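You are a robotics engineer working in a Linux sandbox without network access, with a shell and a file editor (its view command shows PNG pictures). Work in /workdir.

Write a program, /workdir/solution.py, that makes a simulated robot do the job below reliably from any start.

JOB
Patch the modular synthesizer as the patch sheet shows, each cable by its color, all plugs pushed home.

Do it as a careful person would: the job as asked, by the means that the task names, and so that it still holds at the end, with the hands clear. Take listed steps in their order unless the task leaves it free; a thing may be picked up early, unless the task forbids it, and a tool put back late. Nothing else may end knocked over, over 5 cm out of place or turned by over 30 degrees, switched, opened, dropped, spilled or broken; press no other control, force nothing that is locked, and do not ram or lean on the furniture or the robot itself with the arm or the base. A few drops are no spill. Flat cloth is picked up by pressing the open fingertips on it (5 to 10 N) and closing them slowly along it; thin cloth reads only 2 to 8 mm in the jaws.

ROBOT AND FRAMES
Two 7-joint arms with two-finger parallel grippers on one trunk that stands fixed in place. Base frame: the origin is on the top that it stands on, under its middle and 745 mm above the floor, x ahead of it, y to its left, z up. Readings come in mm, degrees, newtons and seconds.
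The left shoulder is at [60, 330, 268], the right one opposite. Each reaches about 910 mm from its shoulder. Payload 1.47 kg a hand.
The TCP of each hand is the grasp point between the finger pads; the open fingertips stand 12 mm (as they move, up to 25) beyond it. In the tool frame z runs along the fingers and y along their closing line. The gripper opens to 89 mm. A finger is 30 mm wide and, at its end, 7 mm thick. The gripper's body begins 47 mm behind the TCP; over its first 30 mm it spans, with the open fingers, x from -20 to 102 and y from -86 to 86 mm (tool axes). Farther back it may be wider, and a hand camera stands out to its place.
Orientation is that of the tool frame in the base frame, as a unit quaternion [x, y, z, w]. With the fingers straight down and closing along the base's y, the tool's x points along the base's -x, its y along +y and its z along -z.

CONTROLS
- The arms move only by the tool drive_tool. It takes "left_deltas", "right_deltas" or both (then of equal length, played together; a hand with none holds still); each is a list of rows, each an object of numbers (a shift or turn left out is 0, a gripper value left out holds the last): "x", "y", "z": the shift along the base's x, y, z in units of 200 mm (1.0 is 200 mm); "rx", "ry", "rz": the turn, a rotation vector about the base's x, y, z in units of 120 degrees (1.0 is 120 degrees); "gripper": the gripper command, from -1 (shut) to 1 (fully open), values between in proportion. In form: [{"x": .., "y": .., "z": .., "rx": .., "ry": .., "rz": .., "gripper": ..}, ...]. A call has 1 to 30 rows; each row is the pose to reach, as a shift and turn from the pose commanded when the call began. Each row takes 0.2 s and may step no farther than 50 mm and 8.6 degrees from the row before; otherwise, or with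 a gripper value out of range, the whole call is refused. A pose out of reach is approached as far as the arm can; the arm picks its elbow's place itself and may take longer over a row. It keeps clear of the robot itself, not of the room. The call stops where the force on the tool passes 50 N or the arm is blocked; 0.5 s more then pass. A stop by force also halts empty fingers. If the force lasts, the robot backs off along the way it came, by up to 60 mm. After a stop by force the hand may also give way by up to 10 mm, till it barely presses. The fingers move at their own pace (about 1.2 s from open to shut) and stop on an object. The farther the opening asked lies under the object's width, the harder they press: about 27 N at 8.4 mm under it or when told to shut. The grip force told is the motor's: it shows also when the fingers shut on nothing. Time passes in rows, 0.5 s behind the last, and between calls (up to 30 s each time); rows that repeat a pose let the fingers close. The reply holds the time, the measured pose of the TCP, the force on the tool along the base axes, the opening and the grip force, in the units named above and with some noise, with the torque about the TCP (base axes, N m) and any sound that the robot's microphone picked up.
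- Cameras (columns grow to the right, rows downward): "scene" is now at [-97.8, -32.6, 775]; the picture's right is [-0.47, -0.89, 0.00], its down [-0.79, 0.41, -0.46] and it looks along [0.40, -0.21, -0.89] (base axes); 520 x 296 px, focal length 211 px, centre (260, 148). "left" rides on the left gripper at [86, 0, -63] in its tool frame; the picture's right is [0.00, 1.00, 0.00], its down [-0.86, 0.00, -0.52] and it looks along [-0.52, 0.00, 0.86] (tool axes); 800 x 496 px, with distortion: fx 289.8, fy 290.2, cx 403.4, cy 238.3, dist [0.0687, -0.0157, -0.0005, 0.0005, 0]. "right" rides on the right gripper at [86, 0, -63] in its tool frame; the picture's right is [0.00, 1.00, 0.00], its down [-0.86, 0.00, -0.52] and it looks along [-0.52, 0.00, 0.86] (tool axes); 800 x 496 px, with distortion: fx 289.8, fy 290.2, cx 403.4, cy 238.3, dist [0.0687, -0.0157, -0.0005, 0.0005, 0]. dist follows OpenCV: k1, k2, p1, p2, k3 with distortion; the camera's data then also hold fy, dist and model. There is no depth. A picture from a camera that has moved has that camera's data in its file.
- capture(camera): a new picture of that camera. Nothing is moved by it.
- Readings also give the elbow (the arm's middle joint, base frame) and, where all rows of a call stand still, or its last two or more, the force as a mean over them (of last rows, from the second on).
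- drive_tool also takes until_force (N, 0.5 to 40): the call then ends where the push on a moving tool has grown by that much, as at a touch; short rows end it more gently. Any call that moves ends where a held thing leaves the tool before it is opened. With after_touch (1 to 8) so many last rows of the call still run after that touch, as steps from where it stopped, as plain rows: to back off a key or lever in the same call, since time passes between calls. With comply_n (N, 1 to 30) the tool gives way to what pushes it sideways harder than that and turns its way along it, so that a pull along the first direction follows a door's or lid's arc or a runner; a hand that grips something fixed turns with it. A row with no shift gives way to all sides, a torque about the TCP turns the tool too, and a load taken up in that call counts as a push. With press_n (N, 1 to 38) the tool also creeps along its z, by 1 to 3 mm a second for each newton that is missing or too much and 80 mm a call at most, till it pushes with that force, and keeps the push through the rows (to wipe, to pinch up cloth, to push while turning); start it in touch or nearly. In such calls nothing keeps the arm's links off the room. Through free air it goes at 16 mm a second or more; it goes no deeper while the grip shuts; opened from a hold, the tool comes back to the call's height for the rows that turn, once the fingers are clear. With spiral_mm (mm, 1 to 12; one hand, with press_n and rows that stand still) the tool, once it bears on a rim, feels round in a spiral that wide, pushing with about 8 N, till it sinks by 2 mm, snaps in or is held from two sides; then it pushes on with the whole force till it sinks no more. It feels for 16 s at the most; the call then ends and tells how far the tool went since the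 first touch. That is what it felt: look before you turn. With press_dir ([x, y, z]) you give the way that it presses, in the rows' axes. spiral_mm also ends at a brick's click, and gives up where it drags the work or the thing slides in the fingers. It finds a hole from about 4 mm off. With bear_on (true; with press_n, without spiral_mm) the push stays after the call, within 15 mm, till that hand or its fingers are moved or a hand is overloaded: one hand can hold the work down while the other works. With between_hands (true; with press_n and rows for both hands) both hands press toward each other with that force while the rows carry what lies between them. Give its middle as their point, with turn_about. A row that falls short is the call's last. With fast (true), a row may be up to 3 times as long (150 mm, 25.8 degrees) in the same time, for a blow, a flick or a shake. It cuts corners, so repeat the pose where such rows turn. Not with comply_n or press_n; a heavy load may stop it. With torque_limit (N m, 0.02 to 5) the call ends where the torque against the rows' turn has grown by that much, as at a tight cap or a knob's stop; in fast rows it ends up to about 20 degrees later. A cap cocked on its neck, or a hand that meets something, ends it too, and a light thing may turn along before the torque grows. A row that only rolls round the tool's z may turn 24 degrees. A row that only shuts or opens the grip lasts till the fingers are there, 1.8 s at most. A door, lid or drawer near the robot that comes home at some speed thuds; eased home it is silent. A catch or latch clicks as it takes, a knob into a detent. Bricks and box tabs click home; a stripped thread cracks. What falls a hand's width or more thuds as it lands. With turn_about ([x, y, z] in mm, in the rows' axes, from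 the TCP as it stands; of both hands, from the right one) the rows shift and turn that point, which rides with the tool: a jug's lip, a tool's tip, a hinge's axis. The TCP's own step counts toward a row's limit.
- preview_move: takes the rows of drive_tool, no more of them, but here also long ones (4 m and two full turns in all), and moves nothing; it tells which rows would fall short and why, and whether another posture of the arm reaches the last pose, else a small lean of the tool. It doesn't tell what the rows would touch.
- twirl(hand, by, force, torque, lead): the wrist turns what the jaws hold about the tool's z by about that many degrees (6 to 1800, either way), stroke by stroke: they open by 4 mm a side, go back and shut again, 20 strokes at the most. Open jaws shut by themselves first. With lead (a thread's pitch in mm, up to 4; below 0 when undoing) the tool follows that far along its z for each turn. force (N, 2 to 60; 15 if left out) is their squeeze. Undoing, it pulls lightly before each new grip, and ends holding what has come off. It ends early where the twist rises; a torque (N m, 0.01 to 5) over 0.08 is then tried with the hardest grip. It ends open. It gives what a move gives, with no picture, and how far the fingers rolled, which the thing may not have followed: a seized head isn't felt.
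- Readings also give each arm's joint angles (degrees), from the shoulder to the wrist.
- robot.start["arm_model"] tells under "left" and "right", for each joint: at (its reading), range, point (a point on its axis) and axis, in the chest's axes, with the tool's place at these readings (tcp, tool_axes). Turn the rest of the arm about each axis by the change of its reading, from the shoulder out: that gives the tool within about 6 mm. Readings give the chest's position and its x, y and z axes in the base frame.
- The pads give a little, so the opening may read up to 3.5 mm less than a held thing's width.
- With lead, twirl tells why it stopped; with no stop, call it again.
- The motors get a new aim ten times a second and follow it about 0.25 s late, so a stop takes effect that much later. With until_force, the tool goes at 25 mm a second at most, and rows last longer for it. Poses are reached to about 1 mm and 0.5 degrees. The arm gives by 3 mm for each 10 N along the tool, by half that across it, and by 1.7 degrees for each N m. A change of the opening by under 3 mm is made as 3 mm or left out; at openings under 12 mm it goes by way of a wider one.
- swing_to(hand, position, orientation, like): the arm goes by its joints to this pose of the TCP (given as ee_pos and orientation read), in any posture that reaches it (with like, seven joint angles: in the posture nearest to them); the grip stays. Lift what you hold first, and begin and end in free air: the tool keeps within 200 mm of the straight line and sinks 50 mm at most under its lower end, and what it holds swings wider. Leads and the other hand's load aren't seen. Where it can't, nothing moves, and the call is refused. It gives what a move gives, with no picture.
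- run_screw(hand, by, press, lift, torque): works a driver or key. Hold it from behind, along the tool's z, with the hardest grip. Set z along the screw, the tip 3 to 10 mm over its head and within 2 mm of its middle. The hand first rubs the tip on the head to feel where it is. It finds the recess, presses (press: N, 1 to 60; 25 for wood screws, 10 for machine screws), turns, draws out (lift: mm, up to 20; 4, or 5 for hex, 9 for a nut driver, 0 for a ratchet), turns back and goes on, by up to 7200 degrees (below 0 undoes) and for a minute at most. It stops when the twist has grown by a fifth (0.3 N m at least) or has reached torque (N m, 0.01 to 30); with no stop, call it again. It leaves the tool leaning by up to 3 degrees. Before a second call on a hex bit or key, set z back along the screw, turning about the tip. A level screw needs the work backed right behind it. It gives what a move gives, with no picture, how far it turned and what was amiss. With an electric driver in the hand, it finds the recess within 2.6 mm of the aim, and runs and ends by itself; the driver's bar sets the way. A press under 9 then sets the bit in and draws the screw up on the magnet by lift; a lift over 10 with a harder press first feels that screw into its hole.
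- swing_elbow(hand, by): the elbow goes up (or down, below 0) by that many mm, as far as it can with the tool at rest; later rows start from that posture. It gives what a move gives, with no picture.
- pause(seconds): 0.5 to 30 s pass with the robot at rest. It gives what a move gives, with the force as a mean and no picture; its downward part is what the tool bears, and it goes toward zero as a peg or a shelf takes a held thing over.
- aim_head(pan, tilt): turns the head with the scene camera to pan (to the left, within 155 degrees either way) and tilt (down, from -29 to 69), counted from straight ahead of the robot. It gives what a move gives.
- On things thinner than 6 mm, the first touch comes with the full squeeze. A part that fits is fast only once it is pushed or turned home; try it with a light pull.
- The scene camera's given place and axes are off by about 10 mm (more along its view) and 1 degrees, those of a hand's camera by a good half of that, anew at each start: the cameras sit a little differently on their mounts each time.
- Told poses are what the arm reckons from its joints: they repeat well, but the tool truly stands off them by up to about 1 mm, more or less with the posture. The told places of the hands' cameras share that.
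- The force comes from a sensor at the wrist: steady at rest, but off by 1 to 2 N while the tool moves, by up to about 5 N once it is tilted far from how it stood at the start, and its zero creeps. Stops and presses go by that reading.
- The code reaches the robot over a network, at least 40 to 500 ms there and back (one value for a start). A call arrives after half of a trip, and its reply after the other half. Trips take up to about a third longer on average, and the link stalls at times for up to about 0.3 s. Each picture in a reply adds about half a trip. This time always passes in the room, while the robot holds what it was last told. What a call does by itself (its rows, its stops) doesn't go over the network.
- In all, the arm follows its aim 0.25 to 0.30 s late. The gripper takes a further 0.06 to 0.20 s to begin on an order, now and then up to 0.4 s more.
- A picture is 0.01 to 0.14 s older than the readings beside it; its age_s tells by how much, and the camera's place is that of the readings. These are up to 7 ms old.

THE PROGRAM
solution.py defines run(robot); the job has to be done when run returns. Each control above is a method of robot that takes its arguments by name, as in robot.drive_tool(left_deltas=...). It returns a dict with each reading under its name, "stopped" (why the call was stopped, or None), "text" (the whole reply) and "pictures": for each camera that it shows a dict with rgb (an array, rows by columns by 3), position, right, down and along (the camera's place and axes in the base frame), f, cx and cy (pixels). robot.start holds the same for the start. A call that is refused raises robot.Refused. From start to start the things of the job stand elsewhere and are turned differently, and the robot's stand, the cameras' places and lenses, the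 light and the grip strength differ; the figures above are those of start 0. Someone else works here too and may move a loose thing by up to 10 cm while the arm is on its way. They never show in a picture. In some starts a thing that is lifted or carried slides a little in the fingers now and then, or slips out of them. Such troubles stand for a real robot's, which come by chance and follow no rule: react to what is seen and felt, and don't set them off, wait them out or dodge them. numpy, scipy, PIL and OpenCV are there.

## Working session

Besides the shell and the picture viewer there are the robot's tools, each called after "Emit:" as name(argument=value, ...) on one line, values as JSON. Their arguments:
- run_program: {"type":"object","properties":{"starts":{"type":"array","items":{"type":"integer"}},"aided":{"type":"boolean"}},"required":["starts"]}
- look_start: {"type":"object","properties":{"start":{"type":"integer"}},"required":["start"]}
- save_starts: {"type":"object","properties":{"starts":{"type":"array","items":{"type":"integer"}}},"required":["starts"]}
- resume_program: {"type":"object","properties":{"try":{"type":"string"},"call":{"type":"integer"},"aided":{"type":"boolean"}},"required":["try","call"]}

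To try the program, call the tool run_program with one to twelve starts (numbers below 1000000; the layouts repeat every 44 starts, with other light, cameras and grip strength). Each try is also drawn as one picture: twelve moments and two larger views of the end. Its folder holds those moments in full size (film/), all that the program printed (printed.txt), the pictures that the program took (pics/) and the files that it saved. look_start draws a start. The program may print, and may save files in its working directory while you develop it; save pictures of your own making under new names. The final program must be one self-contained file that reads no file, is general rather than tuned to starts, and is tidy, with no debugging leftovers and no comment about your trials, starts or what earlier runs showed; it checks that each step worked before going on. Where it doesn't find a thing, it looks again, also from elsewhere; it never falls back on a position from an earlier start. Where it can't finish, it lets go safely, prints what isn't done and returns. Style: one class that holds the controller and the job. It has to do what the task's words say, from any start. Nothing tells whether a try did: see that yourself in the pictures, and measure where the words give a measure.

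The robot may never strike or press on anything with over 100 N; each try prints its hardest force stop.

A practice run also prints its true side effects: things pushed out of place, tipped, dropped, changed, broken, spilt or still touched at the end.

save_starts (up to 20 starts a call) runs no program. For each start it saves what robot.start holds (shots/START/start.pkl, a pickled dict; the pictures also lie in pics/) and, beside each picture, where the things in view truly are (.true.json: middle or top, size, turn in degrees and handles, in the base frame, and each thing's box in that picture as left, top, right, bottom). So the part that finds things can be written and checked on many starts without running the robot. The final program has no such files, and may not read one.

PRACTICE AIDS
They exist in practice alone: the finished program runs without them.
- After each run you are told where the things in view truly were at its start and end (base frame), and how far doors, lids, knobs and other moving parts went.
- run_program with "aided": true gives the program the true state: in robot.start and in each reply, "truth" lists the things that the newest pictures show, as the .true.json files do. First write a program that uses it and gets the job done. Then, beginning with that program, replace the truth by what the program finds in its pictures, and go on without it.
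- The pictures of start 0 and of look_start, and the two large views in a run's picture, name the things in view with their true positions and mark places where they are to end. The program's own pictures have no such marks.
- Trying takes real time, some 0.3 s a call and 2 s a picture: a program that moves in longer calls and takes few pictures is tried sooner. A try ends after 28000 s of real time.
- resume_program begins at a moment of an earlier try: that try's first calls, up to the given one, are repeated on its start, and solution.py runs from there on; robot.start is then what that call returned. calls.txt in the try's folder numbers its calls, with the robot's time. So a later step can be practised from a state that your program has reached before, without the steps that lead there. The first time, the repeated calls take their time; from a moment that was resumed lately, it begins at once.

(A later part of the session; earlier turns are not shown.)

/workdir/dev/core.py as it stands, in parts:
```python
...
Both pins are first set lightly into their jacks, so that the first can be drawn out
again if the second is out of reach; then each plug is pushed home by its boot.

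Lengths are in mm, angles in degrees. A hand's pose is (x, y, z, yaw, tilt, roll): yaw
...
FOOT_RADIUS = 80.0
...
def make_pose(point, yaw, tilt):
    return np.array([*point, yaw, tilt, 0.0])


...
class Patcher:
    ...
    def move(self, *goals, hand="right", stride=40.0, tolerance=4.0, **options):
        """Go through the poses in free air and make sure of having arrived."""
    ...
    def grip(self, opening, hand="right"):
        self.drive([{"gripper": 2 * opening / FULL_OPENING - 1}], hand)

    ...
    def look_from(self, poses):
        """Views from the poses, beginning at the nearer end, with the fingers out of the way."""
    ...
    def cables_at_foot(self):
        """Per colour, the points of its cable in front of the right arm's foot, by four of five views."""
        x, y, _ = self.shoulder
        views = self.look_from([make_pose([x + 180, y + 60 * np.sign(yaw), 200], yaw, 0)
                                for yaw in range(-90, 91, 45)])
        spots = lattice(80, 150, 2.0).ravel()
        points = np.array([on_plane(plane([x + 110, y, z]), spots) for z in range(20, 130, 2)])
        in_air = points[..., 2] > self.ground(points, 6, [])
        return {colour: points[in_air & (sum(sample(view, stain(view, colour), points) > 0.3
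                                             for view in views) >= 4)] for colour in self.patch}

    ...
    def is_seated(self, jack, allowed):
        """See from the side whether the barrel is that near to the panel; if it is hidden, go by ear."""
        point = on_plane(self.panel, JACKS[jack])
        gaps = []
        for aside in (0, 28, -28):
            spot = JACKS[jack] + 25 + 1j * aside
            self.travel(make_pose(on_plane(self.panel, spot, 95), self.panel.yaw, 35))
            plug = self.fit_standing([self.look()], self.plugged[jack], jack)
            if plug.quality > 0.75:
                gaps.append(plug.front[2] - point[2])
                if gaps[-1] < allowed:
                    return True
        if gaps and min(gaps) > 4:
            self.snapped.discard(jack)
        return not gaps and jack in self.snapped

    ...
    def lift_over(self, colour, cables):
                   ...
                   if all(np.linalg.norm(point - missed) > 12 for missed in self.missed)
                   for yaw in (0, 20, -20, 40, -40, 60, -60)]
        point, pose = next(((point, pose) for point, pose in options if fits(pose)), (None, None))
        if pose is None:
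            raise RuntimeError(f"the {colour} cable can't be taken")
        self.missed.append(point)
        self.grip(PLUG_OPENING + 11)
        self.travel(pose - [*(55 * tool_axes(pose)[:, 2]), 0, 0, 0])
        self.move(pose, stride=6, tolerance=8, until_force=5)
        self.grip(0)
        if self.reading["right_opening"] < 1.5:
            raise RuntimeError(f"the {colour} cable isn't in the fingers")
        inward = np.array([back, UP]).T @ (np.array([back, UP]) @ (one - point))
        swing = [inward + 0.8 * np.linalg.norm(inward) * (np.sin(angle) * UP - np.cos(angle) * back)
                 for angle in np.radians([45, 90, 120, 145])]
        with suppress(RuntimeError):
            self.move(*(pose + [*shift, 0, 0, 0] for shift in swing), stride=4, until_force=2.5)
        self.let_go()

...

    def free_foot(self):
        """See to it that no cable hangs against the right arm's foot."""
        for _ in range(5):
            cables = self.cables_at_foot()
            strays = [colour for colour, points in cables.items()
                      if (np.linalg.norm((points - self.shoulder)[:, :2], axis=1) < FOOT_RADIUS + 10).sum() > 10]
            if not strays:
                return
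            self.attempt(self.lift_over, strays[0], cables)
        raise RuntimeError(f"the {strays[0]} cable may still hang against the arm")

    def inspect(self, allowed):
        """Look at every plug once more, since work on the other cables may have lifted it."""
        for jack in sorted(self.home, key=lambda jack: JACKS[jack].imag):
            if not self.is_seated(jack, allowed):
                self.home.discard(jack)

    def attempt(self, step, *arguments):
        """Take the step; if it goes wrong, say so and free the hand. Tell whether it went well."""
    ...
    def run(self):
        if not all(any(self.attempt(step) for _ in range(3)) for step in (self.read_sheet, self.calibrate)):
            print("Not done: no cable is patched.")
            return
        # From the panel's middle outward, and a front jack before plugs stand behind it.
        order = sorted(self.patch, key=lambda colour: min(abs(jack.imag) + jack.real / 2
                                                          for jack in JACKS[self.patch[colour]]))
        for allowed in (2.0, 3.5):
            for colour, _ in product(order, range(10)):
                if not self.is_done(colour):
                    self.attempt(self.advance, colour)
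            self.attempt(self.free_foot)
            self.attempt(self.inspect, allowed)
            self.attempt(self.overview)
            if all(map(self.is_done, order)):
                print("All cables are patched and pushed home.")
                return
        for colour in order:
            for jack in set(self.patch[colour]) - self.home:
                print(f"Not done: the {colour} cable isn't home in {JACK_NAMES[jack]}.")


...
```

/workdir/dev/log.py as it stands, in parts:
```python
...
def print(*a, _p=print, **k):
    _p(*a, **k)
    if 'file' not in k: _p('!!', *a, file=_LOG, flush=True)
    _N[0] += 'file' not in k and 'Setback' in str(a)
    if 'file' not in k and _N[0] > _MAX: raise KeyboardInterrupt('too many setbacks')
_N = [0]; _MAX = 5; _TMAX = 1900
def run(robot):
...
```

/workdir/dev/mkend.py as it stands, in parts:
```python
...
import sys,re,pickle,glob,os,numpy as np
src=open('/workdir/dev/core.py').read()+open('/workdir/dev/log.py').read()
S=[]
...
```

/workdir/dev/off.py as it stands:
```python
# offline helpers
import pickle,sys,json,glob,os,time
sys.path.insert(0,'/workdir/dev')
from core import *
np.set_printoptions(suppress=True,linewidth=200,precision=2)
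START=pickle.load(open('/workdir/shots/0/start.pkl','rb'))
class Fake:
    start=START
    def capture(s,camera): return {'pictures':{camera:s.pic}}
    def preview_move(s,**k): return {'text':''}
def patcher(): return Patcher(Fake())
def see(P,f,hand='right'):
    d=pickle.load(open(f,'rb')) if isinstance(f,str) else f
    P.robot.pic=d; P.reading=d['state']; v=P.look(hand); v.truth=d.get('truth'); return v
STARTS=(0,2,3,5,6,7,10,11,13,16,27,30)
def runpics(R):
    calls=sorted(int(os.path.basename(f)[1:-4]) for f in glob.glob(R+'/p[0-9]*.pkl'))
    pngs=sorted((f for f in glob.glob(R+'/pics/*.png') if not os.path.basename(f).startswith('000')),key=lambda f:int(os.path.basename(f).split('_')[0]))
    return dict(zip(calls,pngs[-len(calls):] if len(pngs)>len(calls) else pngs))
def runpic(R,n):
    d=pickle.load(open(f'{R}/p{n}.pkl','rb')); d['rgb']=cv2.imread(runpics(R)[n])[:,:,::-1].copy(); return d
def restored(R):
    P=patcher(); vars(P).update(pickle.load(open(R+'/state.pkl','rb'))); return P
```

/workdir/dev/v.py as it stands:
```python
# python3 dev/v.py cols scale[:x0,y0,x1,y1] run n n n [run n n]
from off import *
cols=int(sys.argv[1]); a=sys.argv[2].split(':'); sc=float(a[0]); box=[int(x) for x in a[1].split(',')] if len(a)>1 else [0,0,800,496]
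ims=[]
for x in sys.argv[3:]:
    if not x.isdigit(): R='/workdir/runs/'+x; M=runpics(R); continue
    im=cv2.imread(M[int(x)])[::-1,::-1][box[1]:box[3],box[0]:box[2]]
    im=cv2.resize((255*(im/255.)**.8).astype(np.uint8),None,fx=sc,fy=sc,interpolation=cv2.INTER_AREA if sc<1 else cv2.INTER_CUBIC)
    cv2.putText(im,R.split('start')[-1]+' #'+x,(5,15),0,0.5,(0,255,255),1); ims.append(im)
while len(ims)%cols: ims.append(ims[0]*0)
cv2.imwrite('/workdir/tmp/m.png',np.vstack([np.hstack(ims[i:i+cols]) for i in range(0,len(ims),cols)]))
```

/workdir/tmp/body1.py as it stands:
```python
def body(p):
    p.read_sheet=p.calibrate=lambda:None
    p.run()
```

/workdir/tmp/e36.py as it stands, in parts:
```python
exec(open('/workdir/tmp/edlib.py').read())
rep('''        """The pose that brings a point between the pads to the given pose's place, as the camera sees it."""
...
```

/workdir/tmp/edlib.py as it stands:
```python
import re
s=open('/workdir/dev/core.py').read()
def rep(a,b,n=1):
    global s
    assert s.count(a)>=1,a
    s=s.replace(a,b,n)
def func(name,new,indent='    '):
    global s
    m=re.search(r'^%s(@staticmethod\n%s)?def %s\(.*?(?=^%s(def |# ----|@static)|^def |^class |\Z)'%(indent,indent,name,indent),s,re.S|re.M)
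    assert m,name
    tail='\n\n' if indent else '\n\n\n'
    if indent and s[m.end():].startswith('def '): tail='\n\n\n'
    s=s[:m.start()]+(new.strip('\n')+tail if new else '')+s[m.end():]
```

Emit:
resume_program(try="025_start46", call=763, aided=true)

```text
start 46: the program ran to its end; ended at 1407 s after 73 calls; force stops 0; side effects: none; picture: runs/029_start46/film.png
truly, at the start (base frame, mm): red synth cable middle [303.0, 18.0, 11.0]; yellow synth cable middle [284.0, -574.0, 11.0]; yellow synth plug middle [175.0, -553.0, 14.0], turned -92.0 degrees; yellow synth plug middle [174.0, -587.0, 14.0], turned -92.0 degrees; green synth cable middle [305.0, 86.0, 11.0]; blue synth cable middle [282.0, -642.0, 11.0]; blue synth plug middle [173.0, -621.0, 14.0], turned -92.0 degrees; blue synth plug middle [172.0, -655.0, 14.0], turned -92.0 degrees; pink synth cable middle [301.0, -50.0, 11.0]; patch sheet middle [571.0, -158.0, 133.0], turned -92.0 degrees; synth kit board middle [273.0, -278.0, 5.0], turned -92.0 degrees; modular synthesizer middle [247.0, -310.0, 38.0], turned -92.0 degrees
truly, at the end (base frame, mm): red synth cable middle [267.0, -323.0, 81.0]; red synth plug middle [240.0, -294.0, 65.0], turned 101.0 degrees; red synth plug middle [239.0, -326.0, 65.0], turned 102.0 degrees; yellow synth cable middle [212.0, -385.0, 95.0]; yellow synth plug middle [238.0, -358.0, 65.0], turned -74.0 degrees; yellow synth plug middle [235.0, -454.0, 65.0], turned 114.0 degrees; green synth cable middle [223.0, -437.0, 73.0]; green synth plug middle [236.0, -422.0, 65.0], turned -64.0 degrees; green synth plug middle [190.0, -468.0, 65.0], turned 54.0 degrees; blue synth cable middle [206.0, -274.0, 81.0]; blue synth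 plug middle [195.0, -341.0, 65.0], turned -98.0 degrees; blue synth plug middle [243.0, -198.0, 65.0], turned 88.0 degrees; pink synth cable middle [235.0, -254.0, 106.0]; pink synth plug middle [237.0, -390.0, 65.0], turned -129.0 degrees; modular synthesizer middle [248.0, -310.0, 38.0], turned -92.0 degrees; yellow band t-shirt middle [312.0, 308.0, 35.0], its own corners (two of the hem, then the upper outer ends) [[354.0, 334.0, 1.0], [314.0, 297.0, 1.0], [199.0, 335.0, 1.0], [282.0, 344.0, 1.0]], the middle of its top edge [280.0, 329.0, 59.0], 16% lying open
Setback: the right hand didn't get there (out of reach).
All cables are patched and pushed home.
```

```bash
cd /workdir; cut -c1-200 runs/029_start46/log.txt | grep -v "PIC\|truth" | sed -n '8,32p' ; grep "is_seated\|foot" runs/029_start46/log.txt | sort | uniq -c; python3 dev/v.py 2 0.9 029_start46 $(grep PIC runs/029_start46/log.txt | sed 's/ *#\([0-9]*\).*/\1/' | sed -n '4p;5p;6p;7p')
```

```text
   #10 t1312 r8 [ 240.  -390.1  199.6] [-90.3  -0.   -0.2] F [ 0.3  0.3 -0.3] o 88.8 q [-17, -63, -1, 166, -1, 77, 73]   
  foot {'pink': (0, 140), 'blue': (0, 120), 'red': (0, 166), 'yellow': (130, 81), 'green': (0, 167)}
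   #13 t1316 r1 [ 240.1 -390.1  199.6] [-90.2  -0.   -0.2] F [ 0.4  0.3 -0.2] o 29.7 q [-17, -63, -1, 166, -1, 77, 73]   
   #14 t1320 r18 [ 183.9 -373.9  139.4] [-20.3  30.4   0.1] F [ 0.1  0.9 -0.7] o 29.7 q [4, -39, -25, 163, -10, 84, 13]   
   #15 t1323 r10 [ 162.1 -365.    98.6] [-19.7  29.8   0. ] F [ 0.2  0.4 -0.3] o 29.7 q [4, -41, -26, 171, -14, 78, 14] {'until_force': 5}  
!! Setback: the right hand didn't get there (out of reach).
> release ()
   #16 t1324 r1 [ 162.1 -365.    98.6] [-19.7  29.8   0. ] F [ 0.2  0.5 -0.3] o 18.8 q [4, -41, -26, 171, -14, 78, 14]   
   #17 t1326 r3 [ 161.8 -365.6  184.8] [-19.7  29.6  -0.1] F [ 0.2  0.5 -0.5] o 18.8 q [3, -51, -20, 161, -9, 97, 15]   
   #18 t1330 r17 [ 240.7 -389.8  199.9] [-90.2   0.1  -0.2] F [ 0.5  0.1 -0.1] o 18.8 q [-17, -63, -1, 166, -1, 77, 73]   
   #19 t1331 r1 [ 240.8 -389.7  200. ] [-90.2  -0.   -0.2] F [0.4 0.1 0.1] o 88.8 q [-17, -63, -1, 166, -1, 77, 73]   
   #21 t1334 r9 [ 239.7 -390.1  200.2] [-44.9   0.1   0.1] F [ 0.6  0.3 -0.2] o 88.8 q [-4, -64, -12, 166, -11, 78, 38]   
   #23 t1336 r8 [ 240.1 -330.   199.8] [-0.1 -0.2  0. ] F [ 0.5  0.2 -0.1] o 88.8 q [15, -68, -12, 167, -11, 81, 12]   
   #25 t1339 r9 [ 239.2 -270.   200.1] [44.9  0.3 -0.1] F [ 0.5  0.1 -0.2] o 88.8 q [35, -65, -13, 166, -12, 79, -13]   
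   #27 t1341 r9 [ 240.4 -270.1  200.1] [90.2 -0.3  0.3] F [ 0.3  0.2 -0.2] o 88.8 q [47, -68, -23, 165, -21, 82, -49]   
  foot {'pink': (0, 140), 'blue': (0, 120), 'red': (0, 166), 'yellow': (127, 80), 'green': (0, 167)}
   #30 t1345 r1 [ 240.3 -270.2  199.9] [90.2 -0.3  0.3] F [ 0.4  0.1 -0.1] o 30.0 q [47, -68, -23, 165, -21, 82, -49]   
   #31 t1350 r21 [ 196.6 -366.   152.5] [-0.3 30.3 -0.3] F [ 0.   0.7 -0.1] o 30.0 q [16, -38, -23, 160, -14, 87, 6]   
   #32 t1353 r10 [ 169.5 -365.4  103.6] [ 0.1 30.1  0. ] F [0.2 0.6 0.3] o 30.0 q [13, -39, -25, 169, -17, 79, 6] {'until_force': 5}  
   #33 t1354 r1 [ 169.4 -365.9  103.6] [ 0.1 30.1  0. ] F [ 0.   0.4 -0.4] o 2.3 q [13, -39, -25, 169, -17, 79, 6]   
   #34 t1360 r22 [ 230.1 -367.5  157.6] [ 0.1 30.1  0. ] F [-0.2  1.  -1.9] o 2.3 q [17, -30, -24, 154, -12, 85, 4] {'until_force': 2.5} STOP 22 the force on the tool changed by as much as was asked; 
   #35 t1361 r1 [ 229.8 -367.4  158.6] [ 0.1 30.3  0. ] F [-0.2  0.7 -1.2] o 18.5 q [17, -30, -24, 154, -12, 85, 4]   
   #36 t1362 r4 [ 242.6 -367.2  210.2] [ 0.1 29.9  0. ] F [ 0.1  0.8 -0.6] o 18.5 q [17, -32, -21, 146, -10, 94, 4]   
   #37 t1367 r20 [ 240.  -390.3  199.9] [-89.7  -0.2  -0. ] F [0.4 0.1 0. ] o 18.5 q [-16, -63, -2, 166, -2, 77, 74]   
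   #38 t1369 r1 [ 240.  -390.3  199.7] [-89.8  -0.1  -0.1] F [0.5 0.1 0. ] o 88.8 q [-16, -63, -2, 166, -2, 77, 74]   
      1   foot {'pink': (0, 140), 'blue': (0, 120), 'red': (0, 166), 'yellow': (127, 80), 'green': (0, 167)}
      1   foot {'pink': (0, 140), 'blue': (0, 120), 'red': (0, 166), 'yellow': (130, 81), 'green': (0, 167)}
      1   foot {'pink': (0, 169), 'blue': (0, 120), 'red': (0, 169), 'yellow': (0, 122), 'green': (0, 165)}
     10 < is_seated True
      1 > free_foot ()
```

View /workdir/tmp/m.png

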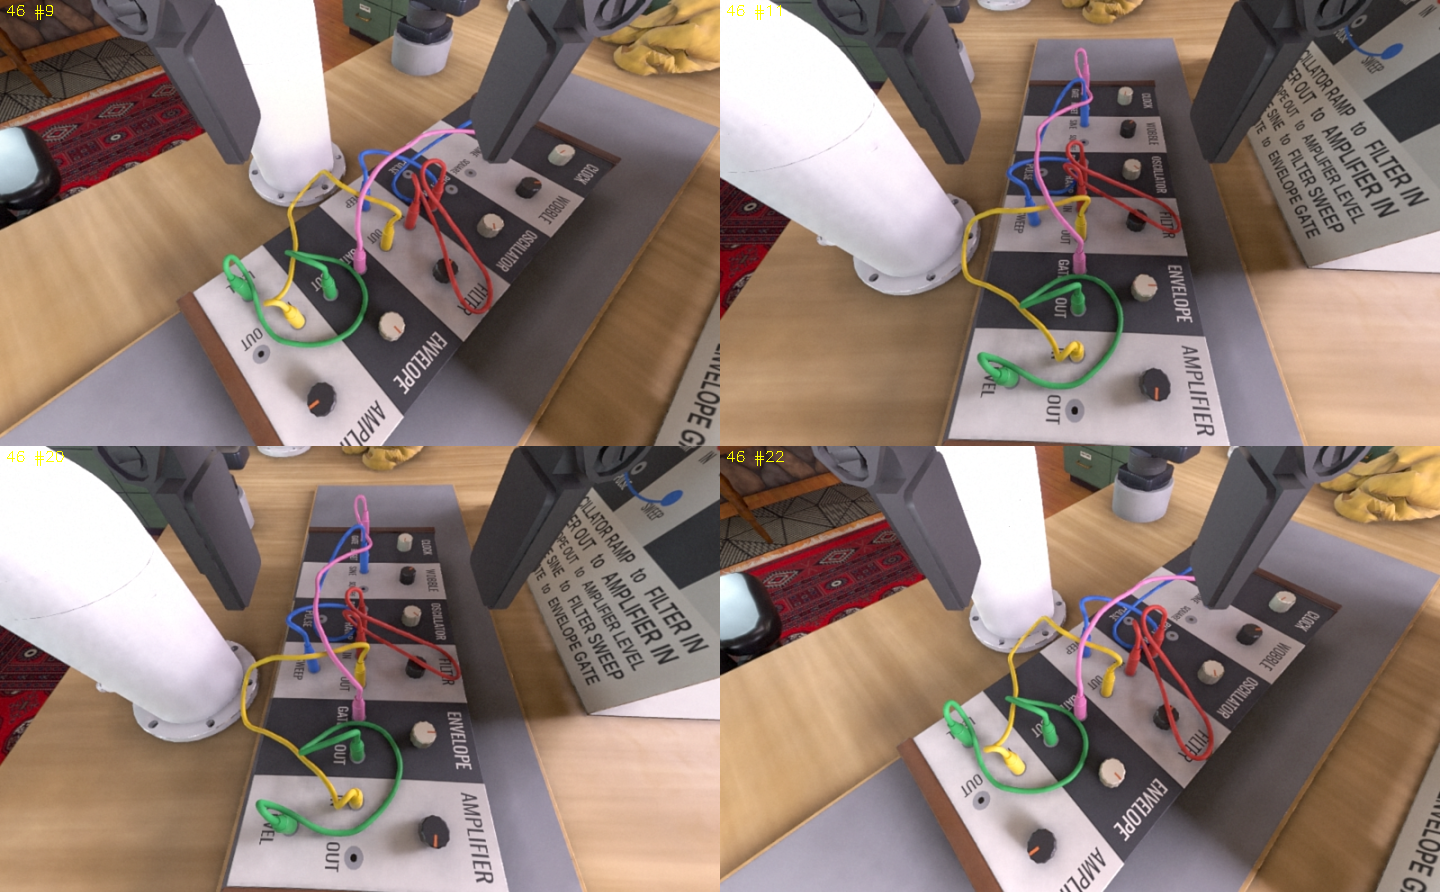

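```bash
cd /workdir && cat > tmp/ed.py <<'E'
exec(open('/workdir/tmp/edlib.py').read())
rep('''        self.move(pose, stride=6, until_force=5)
        self.grip(0)
''','''        self.move(pose, stride=6, tolerance=8, until_force=5)
        self.grip(0)
''')
open('/workdir/dev/core.py','w').write(s)
E
python3 tmp/ed.py; sed -n '/def lift_over/,/# ---- the job/p' dev/core.py; python3 dev/mkend.py tmp/body1.py >/dev/null; python3 -c "import solution"; tail -1 runs/023_start16/calls.txt
```

```text
    def lift_over(self, colour, cables):
        """Swing the cable's loop over its plugs like a skipping rope, as far as it goes without a pull."""
        def fits(pose):
            x, y, z = ((strands - pose[:3]) @ tool_axes(pose)).T
            under_fingers = (abs(x) < PAD_HALF_WIDTH + 2) & (abs(abs(y) - 19) < 7) & (z < PAD_END + 2)
            return (under_fingers.sum() < 8 and self.wound(pose) is not None
                    and self.is_clear(pose, 4, 0, self.plugged) and self.reachable(*self.route(pose)))

        strands = np.concatenate(list(cables.values()))
        one, other = on_plane(self.panel, JACKS[sorted(self.patch[colour])], BARREL + BOOT)
        back = unit(np.cross(one - other, UP))
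        back *= np.sign(back[0])
        options = [(point, self.bringing([0, 0, 14], make_pose(point, yaw, 30)))
                   for point in sorted(cables[colour][::5], key=lambda point: point @ back)
                   if all(np.linalg.norm(point - missed) > 12 for missed in self.missed)
                   for yaw in (0, 20, -20, 40, -40, 60, -60)]
        point, pose = next(((point, pose) for point, pose in options if fits(pose)), (None, None))
        if pose is None:
            raise RuntimeError(f"the {colour} cable can't be taken")
        self.missed.append(point)
        self.grip(PLUG_OPENING + 11)
        self.travel(pose - [*(55 * tool_axes(pose)[:, 2]), 0, 0, 0])
        self.move(pose, stride=6, tolerance=8, until_force=5)
        self.grip(0)
        if self.reading["right_opening"] < 1.5:
            raise RuntimeError(f"the {colour} cable isn't in the fingers")
        inward = np.array([back, UP]).T @ (np.array([back, UP]) @ (one - point))
        swing = [inward + 0.8 * np.linalg.norm(inward) * (np.sin(angle) * UP - np.cos(angle) * back)
                 for angle in np.radians([45, 90, 120, 145])]
        with suppress(RuntimeError):
            self.move(*(pose + [*shift, 0, 0, 0] for shift in swing), stride=4, until_force=2.5)
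        self.let_go()

    # ---- the job
641 1143.5 s capture
```

Emit:
resume_program(try="023_start16", call=641, aided=true)

```text
start 16: the program ran to its end; ended at 1250 s after 67 calls; force stops 0; side effects: none; picture: runs/030_start16/film.png
truly, at the start (base frame, mm): red synth cable middle [297.0, -5.0, 11.0]; red synth plug middle [187.0, 9.0, 14.0], turned -88.0 degrees; red synth plug middle [188.0, -25.0, 14.0], turned -88.0 degrees; yellow synth cable middle [314.0, -597.0, 11.0]; yellow synth plug middle [204.0, -583.0, 14.0], turned -88.0 degrees; yellow synth plug middle [205.0, -617.0, 14.0], turned -88.0 degrees; green synth cable middle [295.0, 63.0, 11.0]; green synth plug middle [186.0, 77.0, 14.0], turned -88.0 degrees; green synth plug middle [187.0, 43.0, 14.0], turned -88.0 degrees; blue synth cable middle [315.0, -665.0, 11.0]; blue synth plug middle [206.0, -651.0, 14.0], turned -88.0 degrees; blue synth plug middle [207.0, -685.0, 14.0], turned -88.0 degrees; pink synth cable middle [299.0, -73.0, 11.0]; pink synth plug middle [189.0, -59.0, 14.0], turned -88.0 degrees; pink synth plug middle [190.0, -93.0, 14.0], turned -88.0 degrees; yellow band t-shirt middle [312.0, 258.0, 35.0], its own corners (two of the hem, then the upper outer ends) [[354.0, 285.0, 1.0], [314.0, 248.0, 1.0], [199.0, 285.0, 1.0], [282.0, 294.0, 1.0]], the middle of its top edge [280.0, 279.0, 59.0], 16% lying open
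truly, at the end (base frame, mm): red synth cable middle [275.0, -358.0, 89.0]; red synth plug middle [252.0, -320.0, 65.0], turned 81.0 degrees; red synth plug middle [253.0, -352.0, 65.0], turned 84.0 degrees; yellow synth cable middle [262.0, -414.0, 78.0]; yellow synth plug middle [254.0, -384.0, 65.0], turned -80.0 degrees; yellow synth plug middle [257.0, -480.0, 65.0], turned 91.0 degrees; green synth cable middle [251.0, -456.0, 79.0]; green synth plug middle [256.0, -448.0, 65.0], turned -61.0 degrees; green synth plug middle [213.0, -497.0, 65.0], turned 53.0 degrees; blue synth cable middle [207.0, -294.0, 135.0]; blue synth plug middle [210.0, -369.0, 65.0], turned 89.0 degrees; blue synth plug middle [250.0, -224.0, 65.0], turned 123.0 degrees; pink synth cable middle [233.0, -286.0, 92.0]; pink synth plug middle [248.0, -160.0, 65.0], turned 81.0 degrees; pink synth plug middle [255.0, -416.0, 65.0], turned -120.0 degrees; modular synthesizer middle [261.0, -336.0, 38.0], turned -88.0 degrees
truly, parts that move: piano seventh octave g key slides from 0 (shut) to 10 (open) mm: -0 at the start, -0 to -0 on the way, -0 at the end
All cables are patched and pushed home.
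```

```bash
cd /workdir; cut -c1-200 runs/030_start16/log.txt | grep -v "PIC\|truth" | sed -n '1,30p' ; grep "is_seated\|foot" runs/030_start16/log.txt | sort | uniq -c; python3 dev/v.py 2 0.9 030_start16 $(grep PIC runs/030_start16/log.txt | sed 's/ *#\([0-9]*\).*/\1/' | sed -n '2p;5p;6p;7p'); ls runs/030_start16/*.pk
```

```text
state 023_start16 0.39999999999997016
   #1 t1144 r1 [286.6 -64.5 269.9] [-0.2  0.1  0.3] F [ 0.1  0.8 -1.1] o 88.7 q [6, -32, 36, 134, 19, 74, 32]   
> free_foot ()
   #2 t1149 r19 [ 239.7 -269.5  200.5] [90.2 -0.1 -0.4] F [ 0.   0.7 -1.1] o 88.7 q [24, -64, -4, 166, -4, 77, -67]   
   #4 t1152 r9 [ 240.2 -269.8  200.2] [45.   0.1  0. ] F [ 0.1  0.8 -0.9] o 88.7 q [12, -63, 5, 166, 5, 77, -32]   
   #6 t1155 r9 [ 239.9 -330.4  199.7] [-0.2 -0.2 -0.1] F [ 0.1  0.8 -0.9] o 88.7 q [-7, -67, 6, 167, 5, 80, -6]   
   #8 t1157 r8 [ 240.1 -390.4  200.3] [-44.9  -0.    0.3] F [-0.1  0.9 -0.9] o 88.7 q [-27, -64, 7, 166, 7, 78, 19]   
   #10 t1160 r9 [ 240.1 -389.9  200. ] [-90.2   0.5  -0. ] F [ 0.   0.6 -1. ] o 88.7 q [-39, -65, 16, 165, 16, 80, 55]   
  foot {'pink': (0, 145), 'blue': (227, 78), 'red': (0, 178), 'yellow': (0, 173), 'green': (0, 201)}
   #13 t1164 r1 [ 240.  -389.9  199.8] [-90.    0.4  -0.1] F [ 0.1  0.7 -0.9] o 29.6 q [-39, -65, 16, 165, 16, 80, 55]   
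   #14 t1170 r22 [ 265.4 -290.6  229.7] [45.7 -0.1 -0. ] F [-0.2  0.6 -1.2] o 29.6 q [8, -57, 2, 159, 2, 78, -37]   
   #15 t1172 r8 [ 160.4 -240.6  126.2] [59.8 30.  -0.1] F [ 0.1  0.5 -1.2] o 29.6 q [20, -40, 32, 165, 10, 80, -24]   
   #16 t1175 r10 [ 148.1 -263.7   78.2] [59.8 29.7 -0.2] F [ 0.2  0.7 -1.1] o 29.6 q [21, -38, 33, 173, 12, 71, -24] {'until_force': 5}  
   #17 t1177 r1 [ 148.2 -263.7   78.3] [60.1 29.8  0.4] F [ 0.5  0.8 -1.2] o 2.5 q [21, -38, 33, 173, 12, 71, -24]   
   #18 t1182 r22 [ 183.2 -274.   155.3] [60.3 30.2 -0.1] F [-0.3  0.9 -1.3] o 2.5 q [16, -44, 25, 163, 3, 85, -31] {'until_force': 2.5}  
   #19 t1187 r22 [ 260.2 -293.8  170.3] [59.8 29.7 -0.2] F [ 0.1  0.9 -1. ] o 2.5 q [6, -31, 21, 154, -7, 79, -35] {'until_force': 2.5}  
   #20 t1190 r12 [ 293.2 -304.9  145.4] [60.  30.1  0.4] F [ 0.1  0.9 -0.9] o 2.5 q [2, -22, 20, 152, -12, 73, -34] {'until_force': 2.5}  
   #21 t1192 r1 [ 293.1 -304.9  145.4] [60.  30.1  0.4] F [ 0.2  0.7 -0.9] o 19.6 q [2, -22, 20, 152, -12, 73, -34]   
   #22 t1193 r4 [ 299.4 -294.2  197.2] [60. 30.  0.] F [ 0.2  0.4 -1.4] o 19.6 q [3, -25, 20, 145, -11, 82, -37]   
   #23 t1195 r8 [ 240.4 -269.4  200. ] [90.3  0.2  0. ] F [ 0.2  0.4 -0.9] o 19.6 q [18, -63, 1, 166, 1, 77, -72]   
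   #24 t1197 r1 [ 240.5 -269.5  200. ] [90.2  0.2  0. ] F [ 0.2  0.4 -0.9] o 88.3 q [18, -63, 1, 166, 0, 77, -72]   
   #26 t1200 r9 [ 239.8 -270.1  199.9] [45.  -0.1  0.1] F [ 0.2  0.6 -1. ] o 88.3 q [6, -64, 10, 166, 10, 78, -37]   
   #28 t1203 r9 [ 239.8 -330.7  199.9] [-0.3  0.1  0.1] F [ 0.   0.6 -1.3] o 88.3 q [-14, -67, 11, 167, 10, 80, -11]   
   #30 t1206 r8 [ 239.9 -389.7  200.3] [-44.8   0.3  -0.1] F [ 0.3  0.9 -1. ] o 88.3 q [-33, -64, 12, 165, 11, 78, 15]   
   #32 t1209 r9 [ 240.3 -389.8  200.1] [-89.8  -0.2  -0.2] F [ 0.2  0.8 -1.2] o 88.3 q [-46, -68, 22, 165, 20, 82, 50]   
  foot {'pink': (0, 146), 'blue': (0, 108), 'red': (0, 178), 'yellow': (0, 173), 'green': (0, 201)}
> inspect (2.00)
   #34 t1216 r22 [ 238.5 -495.   148.9] [ 1.4 35.   0.3] F [-0.2  0.9 -0.9] o 88.3 q [-32, -12, 4, 145, -16, 79, -22]   
  fit {colour=green front=[ 214.2 -494.6   53.4] axis=[-0.001, 0.011, -1.0] views=1 quality=0.6912574}
   #36 t1218 r3 [ 239.4 -467.3  150.1] [ 1.5 34.9 -0.5] F [ 0.4  0.8 -1.3] o 88.3 q [-30, -15, 6, 147, -13, 80, -19]   
      1   foot {'pink': (0, 145), 'blue': (227, 78), 'red': (0, 178), 'yellow': (0, 173), 'green': (0, 201)}
      1   foot {'pink': (0, 146), 'blue': (0, 108), 'red': (0, 178), 'yellow': (0, 173), 'green': (0, 201)}
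     10 < is_seated True
      1 > free_foot ()
runs/030_start16/cables11.pk
runs/030_start16/cables33.pk
```

View /workdir/tmp/m.png

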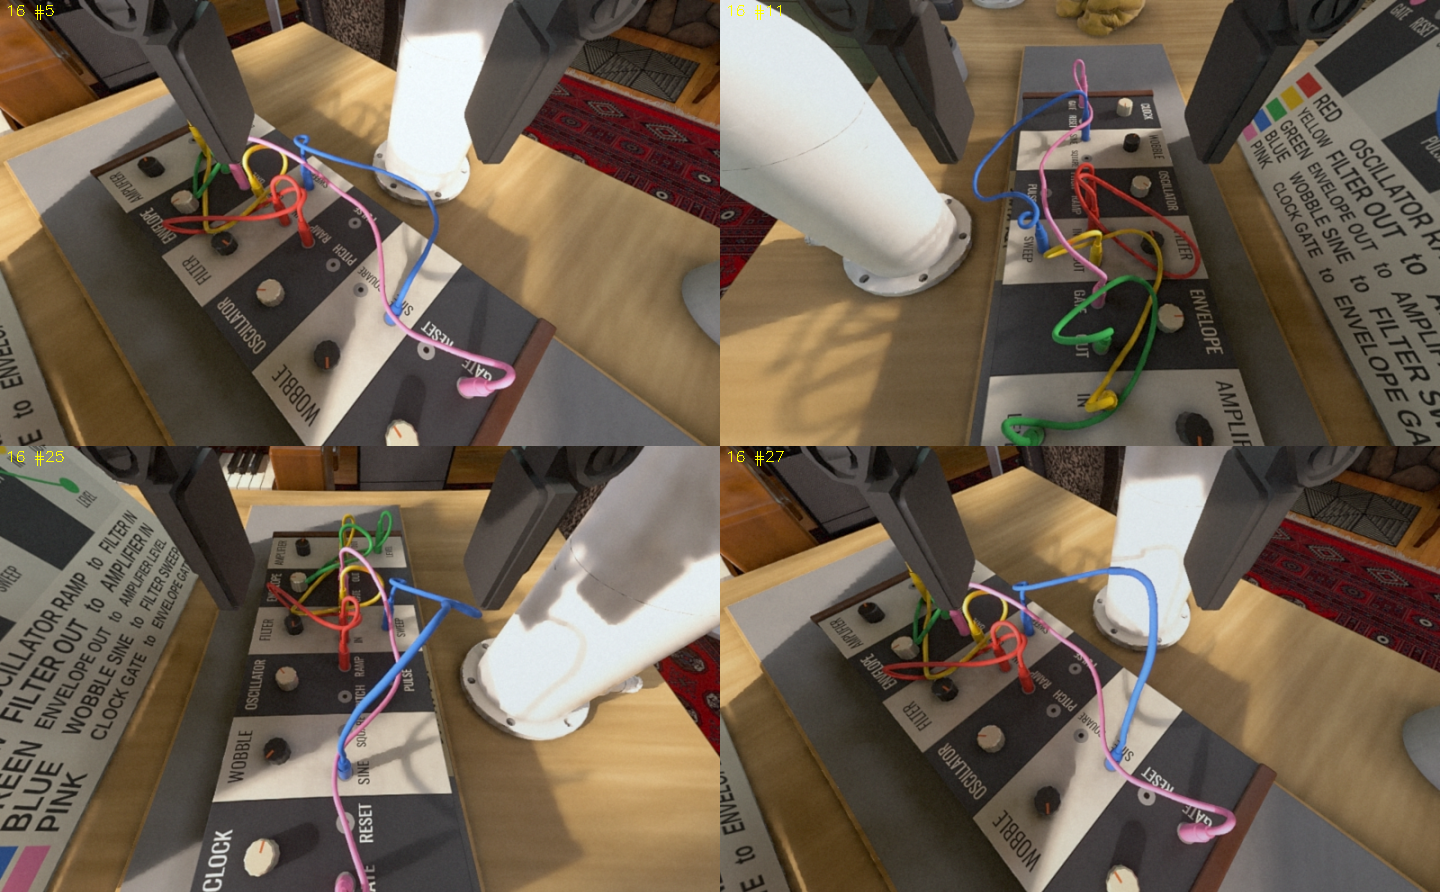

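```bash
cd /workdir && cat > tmp/ed.py <<'E'
exec(open('/workdir/tmp/edlib.py').read())
rep('''        views = self.look_from([make_pose([x + 180, y + 60 * np.sign(yaw), 200], yaw, 0)
''','''        views = self.look_from([make_pose([x + 180, y + 60 * np.sign(yaw), 220], yaw, 0)
''')
rep('''for z in range(20, 130, 2)])''','''for z in range(20, 170, 2)])''')
func('free_foot','''    def free_foot(self):
        """Lift away what hangs against the right arm's foot. That calls for a new look at the plugs."""
        def hangs_there(points):
            return (np.linalg.norm((points - self.shoulder)[:, :2], axis=1) < FOOT_RADIUS + 10).sum() > 10

        lifted = None
        for _ in range(4):
            cables = self.cables_at_foot()
            stray = next((colour for colour, points in cables.items() if hangs_there(points)), None)
            if stray is None:
                break
            self.attempt(self.lift_over, stray, cables)
            lifted = stray
        if lifted:
            raise RuntimeError(f"the {lifted} cable hung against the arm")
''')
rep('''        for allowed in (2.0, 3.5):
''','''        for allowed in (2.0, 2.0, 3.5):
''')
rep('''            self.attempt(self.free_foot)
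            self.attempt(self.inspect, allowed)
            self.attempt(self.overview)
            if all(map(self.is_done, order)):
                print("All cables are patched and pushed home.")
                return
''','''            checks = [self.attempt(self.inspect, allowed), self.attempt(self.free_foot),
                      self.attempt(self.overview)]
            if all(checks) and all(map(self.is_done, order)):
                print("All cables are patched and pushed home.")
                return
        print("Not done: the patch hasn't passed its last check.")
''')
rep('''            return True
        except (RuntimeError, self.robot.Refused) as trouble:
''','''            return True
        except (RuntimeError, ValueError, self.robot.Refused) as trouble:
''')
rep('''again if the second is out of reach; then each plug is pushed home by its boot.
''','''again if the second is out of reach; then each plug is pushed home by its boot. At the
end every plug is looked at again, and loops that hang against the arm are lifted away.
''')
open('/workdir/dev/core.py','w').write(s)
E
python3 tmp/ed.py; awk 'length>110{print FILENAME": "FNR": "length}' dev/core.py; sed -n '/def free_foot/,$p' dev/core.py; cp dev/core.py dev/core_v12.py; sed -i 's/_MAX = 5; _TMAX = 1900/_MAX = 12; _TMAX = 2600/' dev/log.py; cat dev/core.py dev/log.py > solution.py; python3 -c "import solution"
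```

```text
    def free_foot(self):
        """Lift away what hangs against the right arm's foot. That calls for a new look at the plugs."""
        def hangs_there(points):
            return (np.linalg.norm((points - self.shoulder)[:, :2], axis=1) < FOOT_RADIUS + 10).sum() > 10

        lifted = None
        for _ in range(4):
            cables = self.cables_at_foot()
            stray = next((colour for colour, points in cables.items() if hangs_there(points)), None)
            if stray is None:
                break
            self.attempt(self.lift_over, stray, cables)
            lifted = stray
        if lifted:
            raise RuntimeError(f"the {lifted} cable hung against the arm")

    def inspect(self, allowed):
        """Look at every plug once more, since work on the other cables may have lifted it."""
        for jack in sorted(self.home, key=lambda jack: JACKS[jack].imag):
            if not self.is_seated(jack, allowed):
                self.home.discard(jack)

    def attempt(self, step, *arguments):
        """Take the step; if it goes wrong, say so and free the hand. Tell whether it went well."""
        try:
            step(*arguments)
            return True
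        except (RuntimeError, ValueError, self.robot.Refused) as trouble:
            print(f"Setback: {trouble}.")
        for remedy in (self.release, self.rise):
            try:
                remedy()
            except (RuntimeError, self.robot.Refused) as trouble:
                print(f"Setback: {trouble}.")
        return False

    def release(self):
        """Lay a held plug down, if it can be done where that cable's loose end last had room."""
        held, self.held = self.held, None
        if held is not None and 3 < self.reading["right_opening"] < 11.5:
            if held.colour in self.rests:
                with suppress(RuntimeError):
                    self.travel(self.rests.pop(held.colour), until_force=7, tolerance=15)
            self.put_down()
        self.grip(PLUG_OPENING)

    def rise(self):
        pose = self.pose()
        self.move(make_pose([*pose[:2], max(pose[2], TRAVEL_Z)], *pose[3:5]), tolerance=50)

    def is_done(self, colour):
        return self.home.issuperset(self.patch[colour])

    def run(self):
        if not all(any(self.attempt(step) for _ in range(3)) for step in (self.read_sheet, self.calibrate)):
            print("Not done: no cable is patched.")
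            return
        # From the panel's middle outward, and a front jack before plugs stand behind it.
        order = sorted(self.patch, key=lambda colour: min(abs(jack.imag) + jack.real / 2
                                                          for jack in JACKS[self.patch[colour]]))
        for allowed in (2.0, 2.0, 3.5):
            for colour, _ in product(order, range(10)):
                if not self.is_done(colour):
                    self.attempt(self.advance, colour)
            checks = [self.attempt(self.inspect, allowed), self.attempt(self.free_foot),
                      self.attempt(self.overview)]
            if all(checks) and all(map(self.is_done, order)):
                print("All cables are patched and pushed home.")
                return
        print("Not done: the patch hasn't passed its last check.")
        for colour in order:
            for jack in set(self.patch[colour]) - self.home:
                print(f"Not done: the {colour} cable isn't home in {JACK_NAMES[jack]}.")


def run(robot):
    Patcher(robot).run()
```

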